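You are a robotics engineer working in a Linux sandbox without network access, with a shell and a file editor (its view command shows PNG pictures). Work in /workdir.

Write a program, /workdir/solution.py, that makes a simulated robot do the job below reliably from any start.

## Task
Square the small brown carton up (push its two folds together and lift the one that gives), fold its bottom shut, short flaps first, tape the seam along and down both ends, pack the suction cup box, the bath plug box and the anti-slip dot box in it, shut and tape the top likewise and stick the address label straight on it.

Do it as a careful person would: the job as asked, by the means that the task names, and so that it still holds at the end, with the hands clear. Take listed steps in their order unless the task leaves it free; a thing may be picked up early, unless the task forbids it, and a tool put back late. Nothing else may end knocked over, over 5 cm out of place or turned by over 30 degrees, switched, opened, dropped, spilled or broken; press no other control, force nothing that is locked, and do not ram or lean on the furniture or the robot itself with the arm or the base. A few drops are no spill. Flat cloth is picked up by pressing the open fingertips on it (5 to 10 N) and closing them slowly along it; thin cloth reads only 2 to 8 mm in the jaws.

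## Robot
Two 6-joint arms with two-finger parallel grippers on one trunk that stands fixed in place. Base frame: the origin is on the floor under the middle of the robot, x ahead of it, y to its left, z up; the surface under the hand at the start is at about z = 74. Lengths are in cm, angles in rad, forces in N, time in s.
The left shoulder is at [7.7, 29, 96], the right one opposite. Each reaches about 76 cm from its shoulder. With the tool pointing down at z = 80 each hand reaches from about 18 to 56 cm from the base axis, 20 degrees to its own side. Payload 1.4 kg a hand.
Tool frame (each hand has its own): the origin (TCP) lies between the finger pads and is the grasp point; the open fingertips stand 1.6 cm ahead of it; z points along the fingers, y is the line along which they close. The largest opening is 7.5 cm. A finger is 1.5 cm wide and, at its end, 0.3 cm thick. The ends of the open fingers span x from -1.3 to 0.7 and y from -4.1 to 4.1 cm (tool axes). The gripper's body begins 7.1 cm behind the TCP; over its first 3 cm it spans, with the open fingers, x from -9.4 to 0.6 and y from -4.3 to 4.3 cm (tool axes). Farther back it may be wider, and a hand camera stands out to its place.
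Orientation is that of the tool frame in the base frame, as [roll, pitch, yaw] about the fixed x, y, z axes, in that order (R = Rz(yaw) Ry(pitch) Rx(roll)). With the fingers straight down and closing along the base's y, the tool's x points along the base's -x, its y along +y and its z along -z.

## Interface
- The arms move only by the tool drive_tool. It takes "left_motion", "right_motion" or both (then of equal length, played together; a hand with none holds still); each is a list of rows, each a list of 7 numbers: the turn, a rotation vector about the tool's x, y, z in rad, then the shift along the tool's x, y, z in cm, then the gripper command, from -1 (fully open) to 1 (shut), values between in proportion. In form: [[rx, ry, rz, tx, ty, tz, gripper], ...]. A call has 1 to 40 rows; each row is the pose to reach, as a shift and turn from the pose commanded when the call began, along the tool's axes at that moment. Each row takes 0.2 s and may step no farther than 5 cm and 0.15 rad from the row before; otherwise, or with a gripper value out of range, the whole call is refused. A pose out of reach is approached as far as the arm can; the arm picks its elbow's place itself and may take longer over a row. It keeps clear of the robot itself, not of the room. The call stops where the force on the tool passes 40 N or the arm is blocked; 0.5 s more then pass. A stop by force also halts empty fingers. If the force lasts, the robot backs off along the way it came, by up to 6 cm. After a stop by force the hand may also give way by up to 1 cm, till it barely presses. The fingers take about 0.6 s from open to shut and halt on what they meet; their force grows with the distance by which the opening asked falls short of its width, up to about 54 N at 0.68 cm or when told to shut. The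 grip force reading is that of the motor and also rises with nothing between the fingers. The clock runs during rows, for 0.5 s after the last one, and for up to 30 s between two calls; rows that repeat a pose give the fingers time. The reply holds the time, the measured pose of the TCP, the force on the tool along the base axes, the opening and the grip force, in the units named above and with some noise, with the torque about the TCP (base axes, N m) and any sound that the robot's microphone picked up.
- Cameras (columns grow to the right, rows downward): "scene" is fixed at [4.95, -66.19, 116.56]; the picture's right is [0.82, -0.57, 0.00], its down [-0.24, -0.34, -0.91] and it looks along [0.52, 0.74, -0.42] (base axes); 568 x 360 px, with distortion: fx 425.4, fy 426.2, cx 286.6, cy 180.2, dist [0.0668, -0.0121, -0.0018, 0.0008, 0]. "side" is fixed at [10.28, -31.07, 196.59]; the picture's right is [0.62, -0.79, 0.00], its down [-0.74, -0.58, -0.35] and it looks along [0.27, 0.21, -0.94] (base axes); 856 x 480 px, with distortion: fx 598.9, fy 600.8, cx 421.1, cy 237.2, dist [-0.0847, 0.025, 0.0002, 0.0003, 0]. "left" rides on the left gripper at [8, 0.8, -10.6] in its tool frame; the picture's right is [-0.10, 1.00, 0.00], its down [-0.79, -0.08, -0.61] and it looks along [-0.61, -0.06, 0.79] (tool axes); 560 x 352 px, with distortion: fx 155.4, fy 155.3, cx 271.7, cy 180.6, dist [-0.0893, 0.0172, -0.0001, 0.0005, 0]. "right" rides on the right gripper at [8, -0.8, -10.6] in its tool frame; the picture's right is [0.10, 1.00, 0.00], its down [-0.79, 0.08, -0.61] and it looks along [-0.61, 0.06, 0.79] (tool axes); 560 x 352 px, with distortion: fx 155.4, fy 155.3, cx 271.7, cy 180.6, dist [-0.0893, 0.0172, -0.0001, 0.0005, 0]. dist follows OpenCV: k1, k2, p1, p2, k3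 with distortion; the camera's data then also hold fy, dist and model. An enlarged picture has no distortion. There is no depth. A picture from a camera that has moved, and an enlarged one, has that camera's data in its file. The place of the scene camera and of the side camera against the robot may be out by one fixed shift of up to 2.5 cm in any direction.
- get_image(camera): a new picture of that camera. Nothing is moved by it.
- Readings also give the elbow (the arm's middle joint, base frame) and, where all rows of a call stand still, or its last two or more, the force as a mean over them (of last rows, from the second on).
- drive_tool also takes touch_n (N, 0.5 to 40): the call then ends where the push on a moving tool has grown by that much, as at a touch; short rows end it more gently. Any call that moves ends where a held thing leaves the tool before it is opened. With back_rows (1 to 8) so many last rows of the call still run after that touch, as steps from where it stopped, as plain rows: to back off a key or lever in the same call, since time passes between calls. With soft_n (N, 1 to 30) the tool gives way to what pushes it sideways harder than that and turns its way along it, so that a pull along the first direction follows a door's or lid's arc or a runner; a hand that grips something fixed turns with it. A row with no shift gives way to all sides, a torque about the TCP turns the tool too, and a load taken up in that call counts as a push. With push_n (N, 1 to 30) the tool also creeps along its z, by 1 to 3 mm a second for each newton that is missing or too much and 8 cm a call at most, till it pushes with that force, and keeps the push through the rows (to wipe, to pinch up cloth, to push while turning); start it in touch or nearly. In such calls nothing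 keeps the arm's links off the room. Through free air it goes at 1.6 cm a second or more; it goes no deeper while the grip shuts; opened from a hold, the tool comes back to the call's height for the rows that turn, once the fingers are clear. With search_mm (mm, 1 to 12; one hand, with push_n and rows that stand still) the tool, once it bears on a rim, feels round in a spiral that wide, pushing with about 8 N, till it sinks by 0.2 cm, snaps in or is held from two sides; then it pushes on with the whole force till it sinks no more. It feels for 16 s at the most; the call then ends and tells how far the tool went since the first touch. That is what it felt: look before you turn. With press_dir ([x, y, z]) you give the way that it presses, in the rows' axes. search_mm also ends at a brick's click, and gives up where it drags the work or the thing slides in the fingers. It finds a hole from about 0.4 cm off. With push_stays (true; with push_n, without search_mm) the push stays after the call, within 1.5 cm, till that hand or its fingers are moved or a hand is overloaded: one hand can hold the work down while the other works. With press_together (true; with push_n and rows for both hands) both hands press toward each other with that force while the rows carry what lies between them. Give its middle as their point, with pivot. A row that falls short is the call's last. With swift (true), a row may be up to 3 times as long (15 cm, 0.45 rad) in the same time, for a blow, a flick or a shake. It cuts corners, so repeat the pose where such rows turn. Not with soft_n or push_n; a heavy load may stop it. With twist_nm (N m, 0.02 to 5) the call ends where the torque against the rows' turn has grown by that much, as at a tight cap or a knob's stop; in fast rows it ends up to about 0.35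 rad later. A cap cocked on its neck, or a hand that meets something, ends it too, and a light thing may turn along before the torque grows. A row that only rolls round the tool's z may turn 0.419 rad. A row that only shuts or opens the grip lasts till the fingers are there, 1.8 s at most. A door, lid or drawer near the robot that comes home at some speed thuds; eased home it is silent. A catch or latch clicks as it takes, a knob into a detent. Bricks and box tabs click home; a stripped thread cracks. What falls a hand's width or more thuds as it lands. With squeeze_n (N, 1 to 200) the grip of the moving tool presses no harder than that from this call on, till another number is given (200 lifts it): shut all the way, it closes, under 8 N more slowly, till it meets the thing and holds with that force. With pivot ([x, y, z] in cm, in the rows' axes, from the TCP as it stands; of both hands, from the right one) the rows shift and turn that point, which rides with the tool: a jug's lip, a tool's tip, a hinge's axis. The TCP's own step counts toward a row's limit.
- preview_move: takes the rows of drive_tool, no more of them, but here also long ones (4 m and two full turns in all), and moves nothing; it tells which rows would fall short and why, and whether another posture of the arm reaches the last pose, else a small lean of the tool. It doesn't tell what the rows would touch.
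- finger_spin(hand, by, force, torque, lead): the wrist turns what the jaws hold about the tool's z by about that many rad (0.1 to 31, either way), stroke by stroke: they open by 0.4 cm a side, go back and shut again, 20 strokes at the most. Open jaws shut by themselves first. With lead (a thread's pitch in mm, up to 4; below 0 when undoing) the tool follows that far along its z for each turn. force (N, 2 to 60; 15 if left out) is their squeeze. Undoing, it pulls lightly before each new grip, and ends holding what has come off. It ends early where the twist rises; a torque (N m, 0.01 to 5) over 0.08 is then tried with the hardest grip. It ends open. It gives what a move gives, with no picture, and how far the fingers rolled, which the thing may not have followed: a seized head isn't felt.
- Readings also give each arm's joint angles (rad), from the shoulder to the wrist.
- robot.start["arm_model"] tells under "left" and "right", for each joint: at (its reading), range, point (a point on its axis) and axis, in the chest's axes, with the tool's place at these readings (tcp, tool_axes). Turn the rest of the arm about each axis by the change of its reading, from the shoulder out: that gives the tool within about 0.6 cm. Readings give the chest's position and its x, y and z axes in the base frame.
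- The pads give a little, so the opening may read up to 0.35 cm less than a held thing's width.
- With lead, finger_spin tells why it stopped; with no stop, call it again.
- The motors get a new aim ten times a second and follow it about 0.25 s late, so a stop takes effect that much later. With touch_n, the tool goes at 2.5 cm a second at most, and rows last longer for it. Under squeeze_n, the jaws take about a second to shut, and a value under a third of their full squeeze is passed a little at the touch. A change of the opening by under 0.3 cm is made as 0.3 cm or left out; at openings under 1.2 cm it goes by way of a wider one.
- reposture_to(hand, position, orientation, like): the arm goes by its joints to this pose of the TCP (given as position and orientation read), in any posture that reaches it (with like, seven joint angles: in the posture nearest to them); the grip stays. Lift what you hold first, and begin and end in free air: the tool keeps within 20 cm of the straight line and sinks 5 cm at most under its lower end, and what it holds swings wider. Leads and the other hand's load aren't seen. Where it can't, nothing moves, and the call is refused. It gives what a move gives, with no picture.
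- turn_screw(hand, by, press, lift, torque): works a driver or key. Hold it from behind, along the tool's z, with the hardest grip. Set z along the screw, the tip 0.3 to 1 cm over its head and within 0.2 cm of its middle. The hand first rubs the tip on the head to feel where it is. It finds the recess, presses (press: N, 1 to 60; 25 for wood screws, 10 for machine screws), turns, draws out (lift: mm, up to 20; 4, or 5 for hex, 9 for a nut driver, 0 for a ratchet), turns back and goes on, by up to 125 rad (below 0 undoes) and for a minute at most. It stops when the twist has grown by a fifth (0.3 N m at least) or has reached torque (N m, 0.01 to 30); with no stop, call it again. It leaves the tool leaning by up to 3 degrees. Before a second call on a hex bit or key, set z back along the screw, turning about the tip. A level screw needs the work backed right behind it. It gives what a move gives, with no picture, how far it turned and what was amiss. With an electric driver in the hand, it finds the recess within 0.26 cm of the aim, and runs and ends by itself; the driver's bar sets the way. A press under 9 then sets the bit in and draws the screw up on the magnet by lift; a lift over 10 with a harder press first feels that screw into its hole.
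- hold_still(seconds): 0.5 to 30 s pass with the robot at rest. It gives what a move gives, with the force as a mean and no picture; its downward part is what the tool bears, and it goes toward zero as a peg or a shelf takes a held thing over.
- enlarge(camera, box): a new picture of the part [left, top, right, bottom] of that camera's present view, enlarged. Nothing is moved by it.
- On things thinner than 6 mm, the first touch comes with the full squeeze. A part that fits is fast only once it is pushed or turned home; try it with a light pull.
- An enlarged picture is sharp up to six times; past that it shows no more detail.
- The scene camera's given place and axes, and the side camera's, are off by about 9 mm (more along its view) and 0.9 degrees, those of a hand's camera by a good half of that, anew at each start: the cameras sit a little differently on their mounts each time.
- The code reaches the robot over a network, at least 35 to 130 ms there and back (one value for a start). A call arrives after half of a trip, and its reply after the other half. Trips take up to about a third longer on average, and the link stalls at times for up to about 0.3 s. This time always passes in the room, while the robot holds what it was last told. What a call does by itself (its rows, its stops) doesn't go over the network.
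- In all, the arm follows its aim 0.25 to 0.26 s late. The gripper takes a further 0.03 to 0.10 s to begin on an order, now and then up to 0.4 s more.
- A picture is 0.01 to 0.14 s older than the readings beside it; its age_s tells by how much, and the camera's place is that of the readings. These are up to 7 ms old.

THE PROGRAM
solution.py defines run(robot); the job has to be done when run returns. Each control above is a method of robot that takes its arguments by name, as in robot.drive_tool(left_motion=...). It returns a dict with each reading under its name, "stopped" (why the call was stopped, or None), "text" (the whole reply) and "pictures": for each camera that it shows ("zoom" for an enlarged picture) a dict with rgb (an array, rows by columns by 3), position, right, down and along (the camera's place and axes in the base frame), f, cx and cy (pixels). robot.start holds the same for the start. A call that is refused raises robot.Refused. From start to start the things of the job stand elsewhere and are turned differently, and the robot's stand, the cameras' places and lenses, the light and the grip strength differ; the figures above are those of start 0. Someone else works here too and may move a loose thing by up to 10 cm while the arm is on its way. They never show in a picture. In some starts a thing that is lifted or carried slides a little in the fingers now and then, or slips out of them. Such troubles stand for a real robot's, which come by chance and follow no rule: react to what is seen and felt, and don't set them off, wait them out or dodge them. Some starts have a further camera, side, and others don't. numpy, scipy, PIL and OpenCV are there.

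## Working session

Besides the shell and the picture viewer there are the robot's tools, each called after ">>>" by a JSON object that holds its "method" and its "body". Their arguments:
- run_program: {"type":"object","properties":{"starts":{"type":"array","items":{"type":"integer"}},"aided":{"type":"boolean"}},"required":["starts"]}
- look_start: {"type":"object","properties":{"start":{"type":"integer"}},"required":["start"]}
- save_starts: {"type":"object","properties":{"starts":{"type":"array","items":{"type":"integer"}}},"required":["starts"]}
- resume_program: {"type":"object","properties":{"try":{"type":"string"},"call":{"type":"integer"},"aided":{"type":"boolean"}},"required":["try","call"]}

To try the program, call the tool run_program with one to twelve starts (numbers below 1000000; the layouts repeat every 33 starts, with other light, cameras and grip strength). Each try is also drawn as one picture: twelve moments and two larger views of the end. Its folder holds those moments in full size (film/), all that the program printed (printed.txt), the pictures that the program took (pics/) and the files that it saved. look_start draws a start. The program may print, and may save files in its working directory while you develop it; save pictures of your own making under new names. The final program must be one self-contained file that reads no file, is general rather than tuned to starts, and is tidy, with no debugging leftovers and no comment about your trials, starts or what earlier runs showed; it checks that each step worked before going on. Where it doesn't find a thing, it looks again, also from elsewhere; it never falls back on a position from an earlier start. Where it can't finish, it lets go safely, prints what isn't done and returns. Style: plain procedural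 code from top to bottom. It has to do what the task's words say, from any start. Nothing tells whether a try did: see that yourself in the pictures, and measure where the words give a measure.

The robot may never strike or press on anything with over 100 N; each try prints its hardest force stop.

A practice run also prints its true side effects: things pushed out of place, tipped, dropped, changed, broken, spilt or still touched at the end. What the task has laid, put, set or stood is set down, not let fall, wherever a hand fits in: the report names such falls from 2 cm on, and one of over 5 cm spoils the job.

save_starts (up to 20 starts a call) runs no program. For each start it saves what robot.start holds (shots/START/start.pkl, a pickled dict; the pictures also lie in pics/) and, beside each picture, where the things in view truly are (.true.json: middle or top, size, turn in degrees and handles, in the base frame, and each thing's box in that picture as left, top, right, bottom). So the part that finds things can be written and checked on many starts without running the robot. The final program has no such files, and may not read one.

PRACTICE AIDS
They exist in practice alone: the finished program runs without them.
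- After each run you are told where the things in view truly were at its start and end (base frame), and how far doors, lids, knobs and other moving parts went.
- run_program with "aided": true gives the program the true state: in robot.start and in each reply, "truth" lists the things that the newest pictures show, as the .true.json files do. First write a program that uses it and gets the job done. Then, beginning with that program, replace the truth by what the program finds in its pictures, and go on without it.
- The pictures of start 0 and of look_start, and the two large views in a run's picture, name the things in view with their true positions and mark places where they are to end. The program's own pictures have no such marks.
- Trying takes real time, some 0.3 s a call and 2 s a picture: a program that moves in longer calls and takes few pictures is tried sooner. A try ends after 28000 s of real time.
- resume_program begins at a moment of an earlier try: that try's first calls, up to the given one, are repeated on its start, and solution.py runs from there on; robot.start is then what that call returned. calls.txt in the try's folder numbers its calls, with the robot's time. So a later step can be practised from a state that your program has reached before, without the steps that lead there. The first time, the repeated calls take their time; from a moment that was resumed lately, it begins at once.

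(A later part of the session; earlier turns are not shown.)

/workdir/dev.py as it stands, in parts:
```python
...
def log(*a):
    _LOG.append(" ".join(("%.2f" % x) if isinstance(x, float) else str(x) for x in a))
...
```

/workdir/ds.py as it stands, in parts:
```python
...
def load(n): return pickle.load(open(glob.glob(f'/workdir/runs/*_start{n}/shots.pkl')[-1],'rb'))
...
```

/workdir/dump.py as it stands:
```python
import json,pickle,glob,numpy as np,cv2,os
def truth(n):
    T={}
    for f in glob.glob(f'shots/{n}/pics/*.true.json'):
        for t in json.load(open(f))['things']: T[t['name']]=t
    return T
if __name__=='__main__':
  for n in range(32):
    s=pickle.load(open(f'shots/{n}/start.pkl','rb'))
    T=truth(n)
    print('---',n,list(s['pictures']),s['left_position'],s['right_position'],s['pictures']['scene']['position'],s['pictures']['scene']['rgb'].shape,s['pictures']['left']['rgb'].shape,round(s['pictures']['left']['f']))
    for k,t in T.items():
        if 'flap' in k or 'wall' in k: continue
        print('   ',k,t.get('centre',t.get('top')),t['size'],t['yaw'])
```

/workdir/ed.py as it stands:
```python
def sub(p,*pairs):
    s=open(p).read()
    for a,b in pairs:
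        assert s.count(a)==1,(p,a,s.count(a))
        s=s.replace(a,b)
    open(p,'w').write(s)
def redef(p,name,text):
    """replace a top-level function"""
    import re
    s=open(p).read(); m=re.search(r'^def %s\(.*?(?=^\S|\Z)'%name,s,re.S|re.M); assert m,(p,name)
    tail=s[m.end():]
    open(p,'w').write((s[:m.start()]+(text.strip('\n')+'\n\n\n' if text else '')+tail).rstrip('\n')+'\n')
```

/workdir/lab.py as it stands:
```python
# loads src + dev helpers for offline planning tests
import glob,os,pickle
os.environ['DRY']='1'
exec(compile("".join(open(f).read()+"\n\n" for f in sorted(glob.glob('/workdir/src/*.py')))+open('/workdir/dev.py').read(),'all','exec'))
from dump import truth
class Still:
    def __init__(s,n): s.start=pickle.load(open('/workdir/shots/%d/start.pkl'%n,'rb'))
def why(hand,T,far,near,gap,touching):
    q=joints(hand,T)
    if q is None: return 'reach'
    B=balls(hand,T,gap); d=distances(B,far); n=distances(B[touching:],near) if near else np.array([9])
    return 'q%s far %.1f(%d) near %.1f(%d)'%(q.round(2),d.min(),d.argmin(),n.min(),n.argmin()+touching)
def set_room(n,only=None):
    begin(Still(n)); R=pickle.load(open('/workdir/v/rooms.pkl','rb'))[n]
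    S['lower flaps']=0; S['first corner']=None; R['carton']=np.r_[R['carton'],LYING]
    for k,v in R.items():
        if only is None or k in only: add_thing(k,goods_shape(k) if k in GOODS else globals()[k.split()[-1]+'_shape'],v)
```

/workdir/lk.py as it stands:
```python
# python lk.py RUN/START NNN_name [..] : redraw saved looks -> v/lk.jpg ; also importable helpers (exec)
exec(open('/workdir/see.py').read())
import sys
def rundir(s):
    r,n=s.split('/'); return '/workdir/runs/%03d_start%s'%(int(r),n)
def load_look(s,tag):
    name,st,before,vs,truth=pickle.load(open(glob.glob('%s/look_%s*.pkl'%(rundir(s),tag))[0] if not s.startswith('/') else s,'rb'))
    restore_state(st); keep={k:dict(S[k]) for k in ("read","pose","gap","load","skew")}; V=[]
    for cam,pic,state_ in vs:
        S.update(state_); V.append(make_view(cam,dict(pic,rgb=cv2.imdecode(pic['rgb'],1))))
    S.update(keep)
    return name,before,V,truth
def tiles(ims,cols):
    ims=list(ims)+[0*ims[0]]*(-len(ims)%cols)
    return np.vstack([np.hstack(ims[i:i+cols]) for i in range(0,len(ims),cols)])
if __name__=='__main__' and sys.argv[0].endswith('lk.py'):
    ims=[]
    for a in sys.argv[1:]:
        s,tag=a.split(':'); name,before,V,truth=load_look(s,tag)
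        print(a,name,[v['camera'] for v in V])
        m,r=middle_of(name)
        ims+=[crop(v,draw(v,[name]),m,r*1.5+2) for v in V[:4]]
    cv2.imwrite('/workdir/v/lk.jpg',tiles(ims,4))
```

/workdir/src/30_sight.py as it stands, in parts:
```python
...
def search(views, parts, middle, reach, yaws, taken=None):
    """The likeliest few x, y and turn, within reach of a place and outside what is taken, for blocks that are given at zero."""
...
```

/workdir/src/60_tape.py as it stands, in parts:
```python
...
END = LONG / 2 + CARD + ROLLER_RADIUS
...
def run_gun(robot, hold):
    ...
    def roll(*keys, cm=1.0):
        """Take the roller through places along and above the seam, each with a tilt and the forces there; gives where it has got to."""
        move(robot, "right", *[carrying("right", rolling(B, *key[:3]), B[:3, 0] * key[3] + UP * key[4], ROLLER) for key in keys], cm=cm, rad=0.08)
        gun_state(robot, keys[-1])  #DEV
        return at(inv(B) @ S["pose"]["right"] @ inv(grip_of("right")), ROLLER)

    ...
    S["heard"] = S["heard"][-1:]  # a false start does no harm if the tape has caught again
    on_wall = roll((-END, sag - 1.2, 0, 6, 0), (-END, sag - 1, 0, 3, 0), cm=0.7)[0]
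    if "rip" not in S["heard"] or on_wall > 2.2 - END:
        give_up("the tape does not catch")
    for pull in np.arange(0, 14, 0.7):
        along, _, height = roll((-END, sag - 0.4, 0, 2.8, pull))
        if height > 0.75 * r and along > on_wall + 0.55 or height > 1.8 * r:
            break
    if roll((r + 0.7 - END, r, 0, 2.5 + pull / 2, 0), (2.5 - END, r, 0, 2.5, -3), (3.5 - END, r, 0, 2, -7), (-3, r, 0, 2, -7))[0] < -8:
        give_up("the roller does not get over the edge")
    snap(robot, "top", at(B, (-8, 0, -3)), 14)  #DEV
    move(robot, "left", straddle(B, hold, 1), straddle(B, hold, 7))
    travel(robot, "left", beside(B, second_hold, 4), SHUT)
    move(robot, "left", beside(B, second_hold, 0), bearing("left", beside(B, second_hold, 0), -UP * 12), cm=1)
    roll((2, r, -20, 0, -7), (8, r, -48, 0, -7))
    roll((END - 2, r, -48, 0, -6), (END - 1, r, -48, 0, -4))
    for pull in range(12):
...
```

```bash
cd /workdir && cat > k55.py <<'EOF'
import glob,re,sys
pat=sys.argv[1]
for f in sorted(glob.glob('runs/%s_start*/log.txt'%pat)):
    L=open(f).read().split('\n')
    for i,l in enumerate(L):
        if re.search(r'roll \[\s*-3\.\s',l):
            heard=L[i-1].split('heard:')[-1] if 'heard' in L[i-1] else ''
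            prev=[x for x in L[max(0,i-6):i] if ' roll ' in x][-2:]
            def short(x):
                m=re.search(r'roll \[(.*?)\] -> \[(.*?)\] (\S+) gun \[(.*?)\]',x)
                if not m: return x[:60]
                k=m.group(1).split(); return 'pull %s -> %s (g %s)'%(k[-1],' '.join(m.group(2).split()),' '.join(m.group(4).split()[::2]))
            print(f.split('/')[1][:3],f.split('start')[1].split('/')[0],' | '.join(short(x) for x in prev[-1:]),'=>',short(l).split('->')[1],'::',heard[:40])
EOF
python k55.py '0[67]*' | awk '{print}' | tail -110 | cut -c1-130
```

```text
063 103 pull 3. -> -8.9 -0.1 2.1 (g 0.4 0.1) =>  -1.3 0.3 1. (g 0.4 0.2) ::  rip, rip
063 105 pull 3. -> -8.9 0. 2. (g 0.1 0.1) =>  -1.4 0.2 1. (g 0.1 0.3) ::  snap, rip, rip
064 103 pull 3. -> -8.5 -0. 1.6 (g 0.4 0.) =>  -1.2 0.2 1.2 (g 0.4 0.2) ::  rip, rip
068 135 pull 2. -> -10.9 -0.6 1.4 (g -0.1 -0.1) =>  -1.4 0.2 1.2 (g -0.1 0.1) ::  rip, rip
068 145 pull 4. -> -11.9 -0.6 1.4 (g 0.1 0.) =>  -10.8 2.7 -2.3 (g -0.6 0.1) :: 
069 132 pull 2. -> -10.5 -0.6 1.3 (g 0.2 0.1) =>  -1.4 0.2 1. (g 0.2 0.3) ::  rip, rip, rip
070 135 pull 2. -> -10.6 -0.6 1.5 (g -0.1 -0.2) =>  -1.5 -0.1 1.2 (g -0.1 0.) ::  rip, rip
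070 139 pull 2. -> -11. -0.5 1.1 (g 0.1 0.2) =>  -1.3 0.3 0.8 (g 0.2 0.4) ::  rip, rip, rip
070 142 pull 2. -> -11.4 -0.4 1. (g 0.2 0.) =>  -1.1 0.3 0.9 (g 0.3 0.3) ::  rip, rip, rip
070 142 pull 2. -> -11.8 -0.4 0.8 (g 0.2 -0.) =>  -1.2 0. 1. (g 0.3 0.2) ::  rip, rip, rip
070 145 pull 2. -> -11.6 -0.5 1. (g 0.1 0.) =>  -1.2 0.3 1. (g 0.2 0.3) ::  rip, rip
070 145 pull 2. -> -11.7 -0.4 0.8 (g 0.1 0.) =>  -1.2 0.3 1. (g 0.2 0.3) ::  rip, rip
070 146 pull 6. -> -12. -1. 2.5 (g 0. -1.8) =>  -9.4 0.8 0.3 (g -0.6 -1.7) ::  snap, rip, rip
070 147 pull 2. -> -10.5 -0.9 1.3 (g 0.3 0.) =>  -1.3 0.3 1. (g 0.4 0.2) ::  rip, rip
070 147 pull 2. -> -11.6 -0.5 0.9 (g 0.3 0.) =>  -1.1 0.3 1.1 (g 0.4 0.2) ::  rip, rip
070 147 pull 2. -> -11.5 -0.7 1. (g 0.3 0.) =>  -1.4 0.2 1.1 (g 0.3 0.2) ::  rip, rip
070 147 pull 2. -> -11.5 -0.5 1. (g 0.3 0.1) =>  -1.3 0.1 1.1 (g 0.3 0.3) ::  rip, rip
070 148 pull 2. -> -11.5 -0.6 1.1 (g 0.1 -0.1) =>  -1.6 -0.1 1.1 (g 0.2 0.1) ::  rip, rip
070 149 pull 1. -> -12. -0.4 0.8 (g 0.5 -0.) =>  -1.4 0. 1.1 (g 0.6 0.2) ::  rip, rip, rip
070 149 pull 2. -> -11.7 -0.4 0.8 (g 0.4 0.1) =>  -1. 0.1 1.1 (g 0.5 0.2) ::  rip, rip
070 149 pull 2. -> -11.5 -0.5 0.9 (g 0.5 0.2) =>  -0.8 0.2 1. (g 0.6 0.4) ::  rip, rip, rip
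070 149 pull 2. -> -11.4 -0.5 1. (g 0.5 0.) =>  -0.8 0.2 1.1 (g 0.6 0.2) ::  rip, rip
071 168 pull 2. -> -11. -0.5 1.2 (g 0. 0.) =>  -1.4 0.1 1.1 (g 0.1 0.2) ::  rip, rip
071 168 pull 2. -> -11.7 -0.6 1. (g 0.2 -0.1) =>  -1.4 0.1 1.2 (g 0.2 0.) ::  rip, rip
071 169 pull 4. -> -11. -0.8 1.5 (g 0.3 -0.2) =>  -2.2 -0.6 1.3 (g 0.3 -0.1) ::  snap, rip, rip
071 169 pull 3. -> -11.6 -0.6 1.1 (g 0.3 -0.1) =>  -2. -0.4 1.2 (g 0.3 0.1) ::  rip, rip
071 169 pull 2. -> -11.7 -0.4 0.8 (g 0.2 -0.1) =>  -2.5 -0.5 1.3 (g 0.2 0.2) ::  rip, rip
071 171 pull 2. -> -11.7 -0.5 1. (g 0.2 -0.) =>  -1.5 0.2 1.1 (g 0.3 0.2) ::  rip, rip, rip
071 171 pull 2. -> -12. -0.4 0.9 (g 0.1 -0.) =>  -1.2 0.1 1.1 (g 0.3 0.1) ::  rip, rip
071 172 pull 2. -> -10.8 -0.6 1.3 (g 0. -0.) =>  -1.4 0.1 1. (g 0.1 0.2) ::  rip, rip
071 173 pull 2. -> -11.5 -0.6 1. (g 0.2 -0.1) =>  -1.3 0. 1.1 (g 0.4 0.1) ::  rip, rip, rip
071 173 pull 2. -> -12. -0.5 0.9 (g 0.3 -0.4) =>  -2.7 -0.4 1.3 (g 0.3 -0.) ::  rip, rip
071 173 pull 2. -> -11.9 -0.5 1. (g 0.3 -0.2) =>  -1. 0. 1.2 (g 0.4 0.) ::  rip, rip
071 177 pull 2. -> -11.1 -0.6 1.2 (g 0.4 -0.) =>  -1.5 0.2 1.1 (g 0.4 0.2) ::  rip, rip
071 179 pull 2. -> -11.5 -0.4 0.9 (g -0.1 -0.) =>  -0.9 0.8 0.9 (g -0.1 0.4) ::  rip, rip
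071 183 pull 5. -> -9.9 -1. 2.4 (g 0.4 -0.1) =>  -5.2 2.6 -2.5 (g 0. -0.) ::  rip
073 209 pull 2. -> -10.5 -0.3 1. (g 0.5 0.3) =>  -1.3 0.3 0.8 (g 0.6 0.4) ::  snap, rip, rip
073 209 pull 2. -> -10.9 -0.4 0.9 (g 0.5 0.3) =>  -1.2 0.3 0.8 (g 0.6 0.4) ::  rip, rip
073 209 pull 2. -> -10.5 -0.4 0.9 (g 0.6 0.4) =>  -0.8 0.3 0.8 (g 0.5 0.4) ::  snap, rip, rip
073 209 pull 2. -> -10.6 -0.4 0.9 (g 0.5 0.3) =>  -0.8 0.4 0.8 (g 0.5 0.4) ::  rip, rip
073 212 pull 2. -> -11.8 -0.4 1.2 (g 0.3 -0.2) =>  -1.1 0.6 1.1 (g 0.3 0.1) ::  rip, rip
073 217 pull 2. -> -11.4 -0.6 1. (g 0.2 0.1) =>  -1.3 0.1 1. (g 0.4 0.2) ::  rip, rip, rip
073 219 pull 3. -> -10.3 -0.4 1.3 (g 0.1 -0.1) =>  -1.4 0.1 1.1 (g 0.2 0.2) ::  snap, rip, rip
073 219 pull 2. -> -11.2 -0.3 0.9 (g 0. -0.) =>  -1.4 0.1 1.1 (g 0.1 0.3) ::  rip, rip
073 220 pull 2. -> -10.4 -0.4 1. (g 0.1 0.2) =>  -1.2 0.3 0.8 (g 0.1 0.5) ::  rip, rip, rip
073 220 pull 2. -> -12. -0.6 0.8 (g 0.1 -0.2) =>  -1.3 -0.1 1.2 (g 0.2 0.) ::  rip, rip
073 222 pull 2. -> -11.5 -0.5 1. (g 0.1 -0.1) =>  -1.5 -0. 1.2 (g 0.3 0.) ::  rip, rip
073 222 pull 2. -> -11.8 -0.7 0.9 (g 0.3 -0.2) =>  -1.5 -0.1 1.3 (g 0.3 -0.1) ::  rip, rip
073 223 pull 2. -> -10.7 -0.6 1.2 (g 0.4 0.1) =>  -1.5 0.4 1. (g 0.4 0.3) ::  rip, rip
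073 223 pull 2. -> -11.4 -0.6 0.9 (g 0.3 0.1) =>  -1.3 0.4 1. (g 0.4 0.3) ::  rip, rip
073 224 pull 2. -> -10.7 -0.5 1.2 (g 0.4 0.1) =>  -1.3 0.1 1. (g 0.5 0.3) ::  rip, rip
073 224 pull 2. -> -11.7 -0.7 1. (g 0.3 0.) =>  -1.4 0. 1. (g 0.4 0.2) ::  rip, rip, rip
073 225 pull 2. -> -10.6 -0.7 1.2 (g 0.3 -0.) =>  -1.2 0.2 1. (g 0.4 0.2) ::  rip, rip
073 225 pull 2. -> -11.6 -0.6 1.1 (g 0.3 -0.1) =>  -1.3 0. 1.2 (g 0.5 0.1) ::  rip, rip, rip
073 226 pull 2. -> -11.3 -0.6 1.4 (g 0.4 -0.1) =>  -1.2 -0. 1.3 (g 0.5 -0.) ::  snap, rip
073 226 pull 2. -> -10.8 -0.6 1.2 (g 0.3 0.) =>  -1.3 0.1 1.1 (g 0.5 0.2) ::  rip, rip, rip
073 228 pull 2. -> -11.4 -0.4 1.2 (g 0.3 -0.1) =>  -1.3 -0. 1.1 (g 0.4 0.1) ::  rip, rip, rip
073 228 pull 2. -> -11.5 -0.6 1. (g 0.3 -0.2) =>  -1.1 -0.1 1.2 (g 0.5 0.) ::  rip, rip, rip
073 229 pull 2. -> -11.2 -0.6 1.2 (g 0.1 -0.1) =>  -1.4 0.1 1.1 (g 0.2 0.2) ::  rip, rip
073 229 pull 3. -> -11.3 -0.6 1.1 (g 0.2 -0.1) =>  -1.3 0.1 1.2 (g 0.1 0.1) ::  rip, rip
074 232 pull 0.7 -> -10.3 -0.2 1.3 (g 0.1 0.) =>  -1.2 -0.3 1.1 (g 0. 0.2) ::  rip, rip
074 232 pull 0.7 -> -11.2 -0.1 0.7 (g -0.1 -0.1) =>  -11. 2.6 -2.5 (g -0.7 -0.) ::  rip, rip
074 232 pull 0.7 -> -10.6 -0. 1.2 (g -0.1 0.) =>  -1.2 -0.1 1.1 (g -0.1 0.3) ::  rip, rip
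074 232 pull 0.7 -> -11.1 -0. 0.7 (g -0. -0.) =>  -5.7 -0.7 1.2 (g -0.1 0.2) ::  rip, rip
074 232 pull 0.7 -> -11. -0.1 0.8 (g -0. -0.) =>  -4.1 -1.1 1.2 (g -0.1 0.2) ::  rip, rip
074 233 pull 1.4 -> -9.6 -0.2 1.5 (g 0.3 -0.1) =>  -1.2 -0.1 1.1 (g 0.3 0.2) ::  rip, rip, rip
074 240 pull 2.1 -> -9.9 -0.6 1.6 (g 0.2 -0.3) =>  -1.6 -0.2 1.3 (g 0.3 -0.1) ::  rip, rip
074 240 pull 1.4 -> -11.6 -0.4 0.8 (g 0.2 -0.2) =>  -2.8 -0.3 1.3 (g 0.2 -0.1) ::  rip, rip
074 245 pull 2.1 -> -10.9 -0.7 1.5 (g 0.2 -0.3) =>  -1.5 0.4 1.2 (g 0.1 0.1) ::  rip, rip
074 248 pull 0.7 -> -11.7 -0.3 1.1 (g 0.3 -0.1) =>  -1.2 0. 1.1 (g 0.5 0.1) ::  rip, rip
074 248 pull 2.1 -> -11.8 -0.6 0.8 (g 0.4 -0.) =>  -1.2 0.1 1.1 (g 0.5 0.1) ::  rip, rip
074 254 pull 1.4 -> -9.7 -0.4 1.5 (g 0.4 -0.1) =>  -1.5 -0. 1.2 (g 0.4 0.) ::  rip, rip, rip
075 264 pull 0.7 -> -11.1 -0.2 1. (g 0.2 0.1) =>  -1.3 0.3 0.9 (g 0.4 0.4) ::  rip, rip
075 264 pull 1.4 -> -11. -0.6 1.1 (g 0.2 0.2) =>  -1.1 0.4 0.9 (g 0.3 0.4) ::  rip, rip
075 265 pull 0.7 -> -10.6 -0.4 1.2 (g 0.2 -0.1) =>  -0.9 -0. 1. (g 0.2 0.2) ::  rip, rip, rip
075 265 pull 0.7 -> -11.3 -0.3 1.1 (g 0.1 -0.2) =>  -11. 0.3 0.7 (g -0.3 0.1) ::  rip
075 265 pull 0.7 -> -10.8 -0.5 1.5 (g 0.1 -0.3) =>  -1.3 -0.3 1.3 (g 0.2 0.) ::  rip, rip, rip
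075 266 pull 0.7 -> -11.4 -0.5 1.1 (g 0.1 -0.1) =>  -10.3 2.3 -3. (g -0.4 -0.1) ::  rip
075 266 pull 0.7 -> -10.3 -0.4 1.3 (g 0.1 -0.1) =>  -0.8 -0.2 1.1 (g 0.1 0.1) ::  rip, rip
075 271 pull 0.7 -> -11.5 -0.2 1. (g 0.2 0.1) =>  -1.3 0.3 0.9 (g 0.3 0.3) ::  rip, rip
075 271 pull 2.1 -> -11. -0.5 1.1 (g 0.3 0.1) =>  -1.1 0.4 0.8 (g 0.3 0.4) ::  rip, rip
075 276 pull 1.4 -> -10.1 -0.2 1.2 (g 0.2 0.1) =>  -1.3 0.4 1. (g 0.2 0.2) ::  rip, rip
075 276 pull 2.1 -> -10.9 -0.8 1.2 (g 0.1 0.2) =>  -1.3 0.2 1. (g 0.2 0.2) ::  rip, rip, rip
075 278 pull 1.4 -> -10.4 -0.3 1.3 (g 0.1 -0.) =>  -1.3 0.5 1. (g -0. 0.2) ::  rip, rip
075 280 pull 1.4 -> -10.6 -0.4 1.3 (g 0.2 -0.1) =>  -1.5 0.1 1.2 (g 0.2 0.1) ::  rip, rip, rip
075 280 pull 2.1 -> -11.5 -0.6 1.1 (g 0.2 -0.2) =>  -1.6 -0.1 1.2 (g 0.3 0.) ::  rip, rip
075 282 pull 0.7 -> -11.6 -0.2 0.9 (g 0.2 -0.1) =>  -1.4 0.1 1.2 (g 0.3 0.1) ::  rip, rip
075 282 pull 1.4 -> -10.9 -0.4 1. (g 0.1 0.3) =>  -1.1 0.2 0.9 (g 0.2 0.5) ::  rip, rip, rip
075 283 pull 0.7 -> -11.5 -0.2 1. (g 0.3 0.1) =>  -1.2 0.4 1. (g 0.4 0.2) ::  rip, rip
075 283 pull 1.4 -> -11.3 -0.5 1. (g 0.3 0.2) =>  -1.1 0.1 0.9 (g 0.4 0.3) ::  rip, rip, rip
075 284 pull 1.4 -> -9.6 -0.1 1.1 (g 0.4 0.2) =>  -1. 0.3 0.8 (g 0.4 0.4) ::  rip, rip, rip
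075 284 pull 1.4 -> -11.4 -0.3 0.9 (g 0.2 0.1) =>  -1. 0. 0.9 (g 0.4 0.3) ::  rip, rip
075 292 pull 1.4 -> -10.4 -0.4 1.3 (g 0.1 -0.) =>  -1.4 -0.1 1.2 (g 0.2 0.1) ::  rip, rip
075 292 pull 1.4 -> -11.5 -0.6 1.1 (g 0.2 -0.) =>  -1.3 -0.1 1.2 (g 0.3 0.) ::  rip, rip
078 266 pull 0.7 -> -11.3 -0.2 1.1 (g -0. -0.3) =>  -11.3 2.8 -3. (g -0.6 -0.3) ::  rip, rip
078 266 pull 1.4 -> -9.9 -0.8 1.7 (g 0. -0.2) =>  -0.9 -0.2 1.2 (g 0.1 0.1) ::  rip, rip, rip
079 266 pull 1.4 -> -9.7 -0.5 1.4 (g 0.1 -0.1) =>  -1.2 -0.1 1.1 (g 0. 0.1) ::  snap, rip, rip
```

```bash
cd /workdir && for c in 15 16 17; do echo "== $c"; grep -n -A8 "the tape does not catch" old/src_ctx$c/60_tape.py | cut -c1-170; done; grep -n -B7 -A1 "roll \[-3\. " runs/073_start209/log.txt | cut -c1-130 | head -60; sed -n '/^def bearing/,/^def /p' src/00_base.py; sed -n '/^def move(/,/^def /p' src/00_base.py
```

```text
== 15
195:        give_up("the tape does not catch")
196-    for pull in np.arange(0, 14, 0.7):
197-        along, _, height = roll((-END, sag - 0.4, 0, 2.8, pull))
198-        if height > 0.6 * r and along > on_wall + 0.55 or height > 1.8 * r:
199-            break
200-    if roll((r + 0.7 - END, r, 0, 1 + pull / 2, -3), (3 - END, r, 0, 2, -7), (-3, r, 0, 2, -7))[0] < -8:
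201-        give_up("the roller does not get over the edge")
202-    snap(robot, "top", at(B, (-8, 0, -3)), 14)  #DEV
203-    move(robot, "left", straddle(B, hold, 1), straddle(B, hold, 7))
== 16
204:        give_up("the tape does not catch")
205-    for pull in np.arange(0, 14, 0.7):
206-        along, _, height = roll((-END, sag - 0.4, 0, 2.8, pull))
207-        if height > 0.6 * r and along > on_wall + 0.55 or height > 1.8 * r:
208-            break
209-    if roll((r + 0.7 - END, r, 0, 1 + pull / 2, -3), (3 - END, r, 0, 2, -7), (-3, r, 0, 2, -7))[0] < -8:
210-        give_up("the roller does not get over the edge")
211-    snap(robot, "top", at(B, (-8, 0, -3)), 14)  #DEV
212-    move(robot, "left", straddle(B, hold, 1), straddle(B, hold, 7))
== 17
204:        give_up("the tape does not catch")
205-    for pull in np.arange(0, 14, 0.7):
206-        along, _, height = roll((-END, sag - 0.4, 0, 2.8, pull))
207-        if height > 0.75 * r and along > on_wall + 0.55 or height > 1.8 * r:
208-            break
209-    if roll((r + 0.7 - END, r, 0, 1 + pull / 2, -3), (3 - END, r, 0, 2, -7), (-3, r, 0, 2, -7))[0] < -8:
210-        give_up("the roller does not get over the edge")
211-    snap(robot, "top", at(B, (-8, 0, -3)), 14)  #DEV
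212-    move(robot, "left", straddle(B, hold, 1), straddle(B, hold, 7))
86-#225 roll [-12.5  -4.8   0.    7.    0. ] -> [-12.5   0.3  -4.9] 1 gun [0.2 0.1 0.3] box [ 0.3 -0.4]
87-   #226 drive_tool heard: rip
88-#226 roll [-12.5  -1.5   0.    3.    0. ] -> [-12.8   0.5  -1.8] 0 gun [0.3 0.  0.3] box [ 0.3 -0.4]
89-#227 roll [-12.5  -0.3   0.    2.5   0. ] -> [-12.8   0.5  -0.7] 0 gun [ 0.4 -0.   0.2] box [ 0.3 -0.4]
90-#228 roll [-12.5  -0.3   0.    2.5   1. ] -> [-12.1  -0.2   0.6] 1 gun [0.4 0.1 0.2] box [ 0.3 -0.4]
91-#229 roll [-12.5  -0.3   0.    2.5   2. ] -> [-10.5  -0.3   1. ] 3 gun [0.5 0.1 0.3] box [ 0.3 -0.3]
92-   #230 drive_tool heard: snap, rip, rip
93:#230 roll [-3.   1.2  0.   2.  -7. ] -> [-1.3  0.3  0.8] 3 gun [ 0.6 -0.   0.4] box [ 0.3 -0.3]
94-   #235 drive_tool heard: rip, rip, rip
--
119-   #288 drive_tool heard: rip
120-#288 roll [-12.5  -1.5   0.    3.    0. ] -> [-12.7   0.3  -1.9] 0 gun [ 0.4 -0.   0.3] box [ 0.4 -0.4]
121-#289 roll [-12.5  -0.3   0.    2.5   0. ] -> [-12.7   0.3  -0.8] 0 gun [ 0.4 -0.   0.3] box [ 0.4 -0.4]
122-#290 roll [-12.5  -0.3   0.    2.5   1. ] -> [-12.1  -0.2   0.4] 1 gun [0.4 0.  0.2] box [ 0.4 -0.4]
123-   #291 drive_tool heard: rip
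124-#291 roll [-12.5  -0.3   0.    2.5   2. ] -> [-10.9  -0.4   0.9] 2 gun [0.5 0.1 0.3] box [ 0.4 -0.4]
125-   #292 drive_tool heard: rip, rip
126:#292 roll [-3.   1.2  0.   2.  -7. ] -> [-1.2  0.3  0.8] 3 gun [0.6 0.  0.4] box [ 0.4 -0.4]
127-   #297 drive_tool heard: rip, rip, rip
--
221-#575 roll [-12.5  -4.9   0.    7.    0. ] -> [-12.7  -0.1  -4.7] -0 gun [ 0.1 -0.   0.5]
222-   #576 drive_tool heard: rip, rip
223-#576 roll [-12.5  -1.5   0.    3.    0. ] -> [-13.1   0.1  -1.5] -1 gun [ 0.4 -0.   0.3]
224-#577 roll [-12.5  -0.3   0.    2.5   0. ] -> [-13.    0.1  -0.4] -1 gun [ 0.4 -0.1  0.2]
225-#578 roll [-12.5  -0.3   0.    2.5   1. ] -> [-12.3  -0.3   0.5] -0 gun [ 0.4 -0.1  0.3]
226-#579 roll [-12.5  -0.3   0.    2.5   2. ] -> [-10.5  -0.4   0.9] 3 gun [ 0.6 -0.1  0.4]
227-   #580 drive_tool heard: snap, rip, rip
228:#580 roll [-3.   1.2  0.   2.  -7. ] -> [-0.8  0.3  0.8] 4 gun [ 0.5 -0.   0.4]
229-   #585 drive_tool heard: rip, rip, rip, rip
--
253-#638 roll [-12.5  -4.8   0.    7.    0. ] -> [-12.5  -0.1  -4.7] -0 gun [0.2 0.1 0.5]
254-   #639 drive_tool heard: rip
255-#639 roll [-12.5  -1.5   0.    3.    0. ] -> [-12.9   0.   -1.7] -0 gun [0.4 0.  0.3]
256-#640 roll [-12.5  -0.3   0.    2.5   0. ] -> [-12.8   0.1  -0.5] -0 gun [0.4 0.1 0.3]
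257-#641 roll [-12.5  -0.3   0.    2.5   1. ] -> [-12.   -0.3   0.5] 1 gun [0.4 0.1 0.4]
258-#642 roll [-12.5  -0.3   0.    2.5   2. ] -> [-10.6  -0.4   0.9] 3 gun [0.5 0.  0.3]
259-   #643 drive_tool heard: rip, rip
260:#643 roll [-3.   1.2  0.   2.  -7. ] -> [-0.8  0.4  0.8] 4 gun [0.5 0.1 0.4]
261-   #648 drive_tool heard: rip, rip, rip, rip, rip
def bearing(hand, T, force, point=TIP, torque=(0, 0, 0)):
    """The pose to command so that the soft arm stands at T while its `point` pushes with `force` (N)."""
    q, load = joints(hand, T), np.zeros(6)
    if q is None:
        return T
    for i in range(6):
        U = arm_chain(hand, q + 1e-4 * np.eye(6)[i])[0]
        spin = U[:3, :3] @ T[:3, :3].T
        load[i] = (at(U, point) - at(T, point)) @ force / 1e-2 + vec(spin[2, 1], spin[0, 2], spin[1, 0]) @ torque / 1e-4
    return arm_chain(hand, np.clip(q + load / STIFFNESS, JOINT_LOW + 0.01, JOINT_HIGH - 0.01))[0]


def note(reply):
def move(robot, hand, *poses, cm=2.5, rad=0.11, grip=None, **options):
    path = through(S["aim"][hand], poses, cm, rad)
    return drive(robot, {hand: path}, None if grip is None else {hand: grip}, **options)


def move_both(robot, left, right, cm=2.5, rad=0.11, **options):
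```

```bash
cd /workdir && cat > k55.py <<'EOF'
import glob,re,sys
pat=sys.argv[1]
rows=[]
for f in sorted(glob.glob('runs/%s_start*/log.txt'%pat)):
    L=open(f).read().split('\n')
    def P(x):
        m=re.search(r'roll \[(.*?)\] -> \[(.*?)\]',x)
        return [float(v) for v in m.group(1).split()],[float(v) for v in m.group(2).split()]
    for i,l in enumerate(L):
        if re.search(r'roll \[\s*-3\.\s',l):
            heard=L[i-1].split('heard:')[-1] if 'heard' in L[i-1] else ''
            prev=[P(x) for x in L[max(0,i-16):i] if ' roll ' in x]
            wall=[p for k,p in prev if k[3]==3][-1]
            k,p=prev[-1]; e=P(l)[1]
            rows.append((wall[0],p[0]-wall[0],p[2],k[4],e[0],'SNAP' if 'snap' in heard else 'FALL' if e[0]<-3.5 else '',f.split('/')[1][:3]+'/'+f.split('start')[1].split('/')[0]))
for r in sorted(rows): 
    if len(sys.argv)<3 or r[5]: print('%.1f +%.1f h%.1f p%.1f -> %.1f %s %s'%r)
print(len(rows))
EOF
python k55.py '07[4-9]'
```

```text
-12.6 +0.8 h0.8 p2.1 -> -1.2  074/248
-12.5 +0.8 h1.1 p0.7 -> -1.2  074/248
-12.5 +1.0 h1.0 p0.7 -> -1.3  075/271
-12.5 +1.0 h1.0 p0.7 -> -1.2  075/283
-12.5 +1.0 h1.1 p1.4 -> -1.3  075/292
-12.5 +1.2 h1.0 p1.4 -> -1.1  075/283
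-12.5 +1.9 h1.3 p1.4 -> -1.5  075/280
-12.4 +0.9 h1.1 p2.1 -> -1.6  075/280
-12.4 +1.4 h1.1 p1.4 -> -1.1  075/264
-12.4 +1.4 h1.1 p2.1 -> -1.1  075/271
-12.4 +1.5 h1.2 p2.1 -> -1.3  075/276
-12.4 +2.0 h1.3 p1.4 -> -1.4  075/292
-12.4 +2.3 h1.2 p1.4 -> -1.3  075/276
-12.3 +1.2 h1.0 p0.7 -> -1.3  075/264
-12.3 +1.5 h1.5 p0.7 -> -1.3  075/265
-12.3 +2.4 h1.7 p1.4 -> -0.9  078/266
-12.3 +2.7 h1.1 p1.4 -> -1.0  075/284
-12.2 +0.6 h0.8 p1.4 -> -2.8  074/240
-12.2 +0.6 h0.9 p0.7 -> -1.4  075/282
-12.2 +0.8 h0.9 p1.4 -> -1.0  075/284
-12.2 +1.3 h1.0 p1.4 -> -1.1  075/282
-12.2 +1.6 h1.2 p0.7 -> -0.9  075/265
-12.2 +2.5 h1.5 p1.4 -> -1.5  074/254
-12.2 +2.6 h1.5 p1.4 -> -1.2  074/233
-12.1 +0.8 h1.1 p0.7 -> -11.0 FALL 075/265
-12.1 +1.8 h1.3 p0.7 -> -1.2  074/232
-12.0 +0.6 h1.1 p0.7 -> -10.3 FALL 075/266
-12.0 +0.7 h1.1 p0.7 -> -11.3 FALL 078/266
-12.0 +1.1 h1.5 p2.1 -> -1.5  074/245
-12.0 +1.6 h1.3 p1.4 -> -1.3  075/278
-12.0 +2.3 h1.4 p1.4 -> -1.2 SNAP 079/266
-11.9 +2.0 h1.6 p2.1 -> -1.6  074/240
-11.7 +0.5 h0.7 p0.7 -> -11.0 FALL 074/232
-11.7 +0.6 h0.7 p0.7 -> -5.7 FALL 074/232
-11.7 +1.1 h1.2 p0.7 -> -1.2  074/232
-11.6 +0.6 h0.8 p0.7 -> -4.1 FALL 074/232
-11.6 +1.3 h1.3 p0.7 -> -0.8  075/266
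37
```

```bash
cd /workdir && cat > e1.py <<'EOF'
from ed import *
sub('src/60_tape.py',("""    if roll((r + 0.7 - END, r, 0, 2.5 + pull / 2, 0), (2.5 - END, r, 0, 2.5, -3), (3.5 - END, r, 0, 2, -7), (-3, r, 0, 2, -7))[0] < -8:""",
"""    if roll((on_wall + r + 0.7, r, 0, 1 + pull / 2, -3), (on_wall + 3, r, 0, 2, -7), (-3, r, 0, 2, -7))[0] < -8:"""),
("along > on_wall + 0.55 or","along > on_wall + 0.7 or"))
EOF
python e1.py; export OMP_NUM_THREADS=1; python lk.py "79/266:736_in h"; sed -n '/^7[23][0-9]/p' runs/079_start266/calls.txt | cut -c1-150; sed -n '/^def nudge/,/^def /p' src/*.py
```

```text
79/266:736_in h in hand ['scene', 'right', 'side']
720 1453.4 s drive_tool
721 1454.8 s drive_tool
722 1456.7 s drive_tool
723 1456.7 s get_image
724 1456.8 s get_image
725 1456.9 s get_image
726 1457.0 s get_image
727 1460.2 s drive_tool
728 1462.4 s drive_tool
729 1462.4 s get_image
730 1462.5 s get_image
731 1462.7 s get_image
732 1462.8 s get_image
733 1473.2 s drive_tool
734 1473.3 s get_image
735 1473.4 s get_image
736 1473.5 s get_image
737 1475.3 s drive_tool
738 1478.3 s drive_tool
739 1480.0 s drive_tool
def nudge(numbers):
    """The pose for a turn in degrees and a shift."""
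    return frame(cv2.Rodrigues(np.radians(numbers[:3]))[0], numbers[3:6])


def camera_pose(view, numbers=None):
def nudge_box(robot, hand, name, way):
    """Push the box that was just let go against the near wall with the shut fingers."""
    C, side, (_, wide, high) = carton()[0], far_side(carton()[0], hand), GOODS[name][1]
    R, out = turn(UP, -way * side * PACKING[name][2]) @ (stowing(C, hand, name, way)[-1] @ packing_grip(name, 1))[:3, :3], C[:3, 0] * side

    def tips(across, height):
        return tip_at(C[:3, 3] + out * across + C[:3, 1] * 0.5 * way + UP * (high + height + 1.5 * CARD - HIGH / 2), R)

    behind = (at(S["pose"][hand], TIP) - C[:3, 3]) @ out + wide / 2 + 1.5
    move(robot, hand, tips(0, 2), cm=1)
    settle(robot, hand, tips(behind, 1.5), 0.3)
    move(robot, hand, shifted(S["aim"][hand], -UP * 3.3), tips(wide + 0.4 - WIDE / 2, -1.8), cm=0.8)
    boxes_state(robot)  #DEV
    move(robot, hand, tips(0, -1), tips(0, 3), cm=1.5)


def pack_box(robot, name):Traceback (most recent call last):
  File "/workdir/lk.py", line 21, in <module>
    m,r=middle_of(name)
        ~~~~~~~~~^^^^^^
  File "all", line 1126, in middle_of
  File "all", line 840, in coloured
  File "all", line 396, in parts_of
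TypeError: 'NoneType' object is not callable
```

View /workdir/v/lk.jpg

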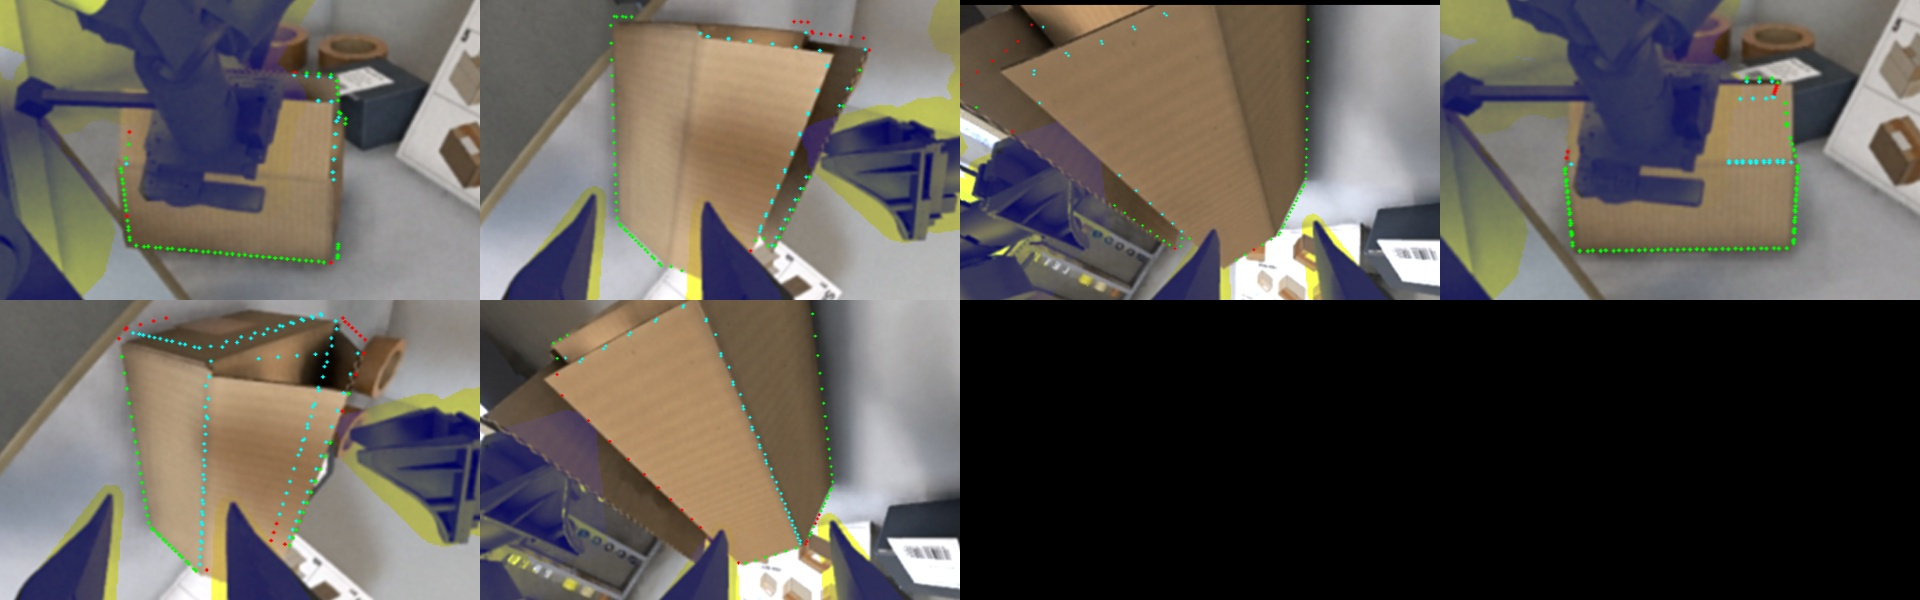

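```bash
cd /workdir && ls runs/079_start266/pics | grep -E "^(67[2-4]|73[4-6]|72[3-6]|74[0-9])" | grep png | tr '\n' ' '; ls runs/079_start266/pics | head -4; python - <<'EOF'
import cv2,glob,numpy as np
d='runs/079_start266/pics/'
import os
fs=sorted(f for f in os.listdir(d) if f.endswith('png'))
print(len(fs),fs[:3],fs[-3:])
EOF
cat k24.py | head -40; cat k54.py
```

```text
672_side.png 726_zoom.png 736_zoom.png 745_scene.png 746_left.png 747_side.png 483_side.json
483_side.png
484_scene.json
484_scene.png
173 ['483_side.png', '484_scene.png', '485_right.png'] ['863_right.png', '864_left.png', '865_side.png']
exec(open('/workdir/lab.py').read())
import sys
r,s=sys.argv[1].split('/'); d='/workdir/runs/%03d_start%s'%(int(r),s)
n,old=pickle.load(open(d+'/ck_%s.pkl'%sys.argv[2],'rb')); restore_state(old)
rec=pickle.load(open(d+'/rec.pkl','rb')); hand=sys.argv[4]
want=[i for part in sys.argv[3].split(',') for i in range(int(part.split('-')[0]),int(part.split('-')[-1])+1)]
last=None
for (n,name,kw,r,a0),nx in zip(rec,rec[1:]):
    if n in want and name!='get_image':
        note(r); A=nx[4][hand]; P=S['pose'][hand]
        if np.allclose(A,a0[hand]) and not r['stopped']: continue
        print(n,(P-A)[:3,3].round(1),np.degrees(rotvec(P[:3,:3]@A[:3,:3].T)).round(1),S['force'][hand].round(0),(r['stopped'] or '')[:40])
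import re,glob,pickle,numpy as np,sys
np.set_printoptions(precision=1,suppress=True,linewidth=200)
for f in sorted(glob.glob('runs/%s_start*/log.txt'%sys.argv[1])):
    L=open(f).read().split('\n')
    for i,l in enumerate(L):
        if 'slipped from' in l and 'FAILED' in l:
            m=[re.search(r'#(\d+) drive_tool stopped',x) for x in L[i-3:i]]; m=[x for x in m if x]
            print(f[5:17],l[10:90])
            if not m: continue
            n=int(m[-1][1]); R=pickle.load(open(f.replace('log.txt','rec.pkl'),'rb')); name=re.search(r'the ((?:\S+ ){1,3}(?:box|gun))? ?slipped',l)
            hand=re.search(r'\((\w+) hand',m[-1].string)[1]
            for k,nm,kw,r,aim in R:
                if n-3<=k<=n+1 and nm=='drive_tool':
                    t=[(t['name'][:5],t['centre']) for t in r.get('truth',[]) if t['name'] in l[20:] and 'box' in t['name']]
                    print('   ',k,r['time'],r[hand+'_position'],r[hand+'_finger_gap'],r[hand+'_grip_force'],r[hand+'_ft_force'],(r['stopped'] or '')[:18],t,re.findall('heard.*',r['text']))
```

```bash
cd /workdir && cat > k56.py <<'EOF'
exec(open('/workdir/lab.py').read())
import sys
r,s=sys.argv[1].split('/'); d='/workdir/runs/%03d_start%s'%(int(r),s)
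rec=pickle.load(open(d+'/rec.pkl','rb'))
a,b=map(int,sys.argv[2].split('-'))
for n,name,kw,r,a0 in rec:
    if a<=n<=b:
        t=[(t['name'][:12],t.get('centre'),t.get('turn_deg',t.get('turn'))) for t in r.get('truth',[]) if 'gun' in t['name'] or 'dispens' in t['name']]
        print(n,name[:5],r.get('time'),r.get('right_position'),r.get('right_finger_gap'),r.get('right_grip_force'),r.get('right_ft_force'),(r.get('stopped') or '')[:20],t[:1])
EOF
python k56.py 79/266 717-741; python - <<'EOF'
exec(open('/workdir/lab.py').read())
ims=[]
for n in (674,736):
    L=pickle.load(open('runs/079_start266/look_%d_in h.pkl'%n,'rb'))
    print(type(L), [type(x) for x in L] if not isinstance(L,dict) else L.keys())
EOF
sed -n 1,30p lk.py
```

```text
717 get_i None None None None None  [('blue tape gu', [58.4, -12.9, 76.9], None)]
718 drive 1450.1 [58.79, -18.1, 80.76] 6.08 0.1 [0.7, -0.3, 0.6]  [('blue tape gu', [58.4, -12.9, 76.9], None)]
719 drive 1451.2 [58.89, -17.4, 76.73] 6.08 0.1 [-1.6, -0.2, 0.4]  [('blue tape gu', [58.4, -12.9, 76.9], None)]
720 drive 1453.4 [58.84, -17.41, 76.65] 2.17 58.0 [-3.4, -0.8, 1.0]  [('blue tape gu', [58.4, -12.9, 76.9], None)]
721 drive 1454.8 [59.02, -17.23, 80.5] 2.64 4.2 [-1.4, 0.5, -4.8]  [('blue tape gu', [58.4, -12.8, 78.4], None)]
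722 drive 1456.7 [59.1, -17.06, 80.79] 2.14 58.0 [0.0, 0.8, -4.2]  [('blue tape gu', [58.4, -13.1, 77.2], None)]
723 get_i None None None None None  [('blue tape gu', [58.4, -13.1, 77.2], None)]
724 get_i None None None None None  [('blue tape gu', [58.4, -13.1, 77.2], None)]
725 get_i None None None None None  [('blue tape gu', [58.4, -13.1, 77.2], None)]
726 get_i None None None None None  [('blue tape gu', [58.4, -13.1, 77.2], None)]
727 drive 1460.2 [59.1, -17.06, 80.79] 2.14 58.0 [0.8, 0.0, -4.5]  [('blue tape gu', [58.4, -13.1, 77.2], None)]
728 drive 1462.4 [59.1, -17.05, 80.79] 2.14 57.7 [-0.4, 0.2, -4.8]  [('blue tape gu', [58.4, -13.1, 77.2], None)]
729 get_i None None None None None  [('blue tape gu', [58.4, -13.1, 77.2], None)]
730 get_i None None None None None  [('blue tape gu', [58.4, -13.1, 77.2], None)]
731 get_i None None None None None  [('blue tape gu', [58.4, -13.1, 77.2], None)]
732 get_i None None None None None  [('blue tape gu', [58.4, -13.1, 77.2], None)]
733 drive 1473.2 [64.57, 3.87, 98.82] 2.14 58.2 [-8.4, -2.7, -4.8]  [('blue tape gu', [67.6, 6.6, 93.9], None)]
734 get_i None None None None None  [('blue tape gu', [67.6, 6.6, 93.9], None)]
735 get_i None None None None None  [('blue tape gu', [67.6, 6.6, 93.9], None)]
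736 get_i None None None None None  [('blue tape gu', [67.6, 6.6, 93.9], None)]
737 drive 1475.3 [61.82, 3.24, 97.42] 2.14 58.2 [6.1, 2.2, -3.9]  [('blue tape gu', [64.7, 5.2, 91.9], None)]
738 drive 1478.3 [55.61, 7.77, 99.07] 0.0 39.6 [-0.8, 0.6, -0.2] stopped in row 8 (ri [('blue tape gu', [67.6, 14.8, 81.7], None)]
739 drive 1480.0 [55.61, 7.77, 99.07] 0.0 38.7 [-0.7, -0.1, -0.1]  [('blue tape gu', [67.6, 14.7, 81.7], None)]
740 drive 1481.2 [55.57, 7.84, 99.05] 7.5 0.1 [-1.3, 0.1, -0.7]  [('blue tape gu', [67.5, 14.7, 81.7], None)]
741 drive 1486.3 [44.93, 3.7, 137.69] 7.5 0.0 [-2.3, -1.6, -3.1]  [('blue tape gu', [67.5, 14.7, 81.7], None)]
<class 'tuple'> [<class 'str'>, <class 'dict'>, <class 'str'>, <class 'list'>, <class 'dict'>]
<class 'tuple'> [<class 'str'>, <class 'dict'>, <class 'str'>, <class 'list'>, <class 'dict'>]
# python lk.py RUN/START NNN_name [..] : redraw saved looks -> v/lk.jpg ; also importable helpers (exec)
exec(open('/workdir/see.py').read())
import sys
def rundir(s):
    r,n=s.split('/'); return '/workdir/runs/%03d_start%s'%(int(r),n)
def load_look(s,tag):
    name,st,before,vs,truth=pickle.load(open(glob.glob('%s/look_%s*.pkl'%(rundir(s),tag))[0] if not s.startswith('/') else s,'rb'))
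    restore_state(st); keep={k:dict(S[k]) for k in ("read","pose","gap","load","skew")}; V=[]
    for cam,pic,state_ in vs:
        S.update(state_); V.append(make_view(cam,dict(pic,rgb=cv2.imdecode(pic['rgb'],1))))
    S.update(keep)
    return name,before,V,truth
def tiles(ims,cols):
    ims=list(ims)+[0*ims[0]]*(-len(ims)%cols)
    return np.vstack([np.hstack(ims[i:i+cols]) for i in range(0,len(ims),cols)])
if __name__=='__main__' and sys.argv[0].endswith('lk.py'):
    ims=[]
    for a in sys.argv[1:]:
        s,tag=a.split(':'); name,before,V,truth=load_look(s,tag)
        print(a,name,[v['camera'] for v in V])
        m,r=middle_of(name)
        ims+=[crop(v,draw(v,[name]),m,r*1.5+2) for v in V[:4]]
    cv2.imwrite('/workdir/v/lk.jpg',tiles(ims,4))
```

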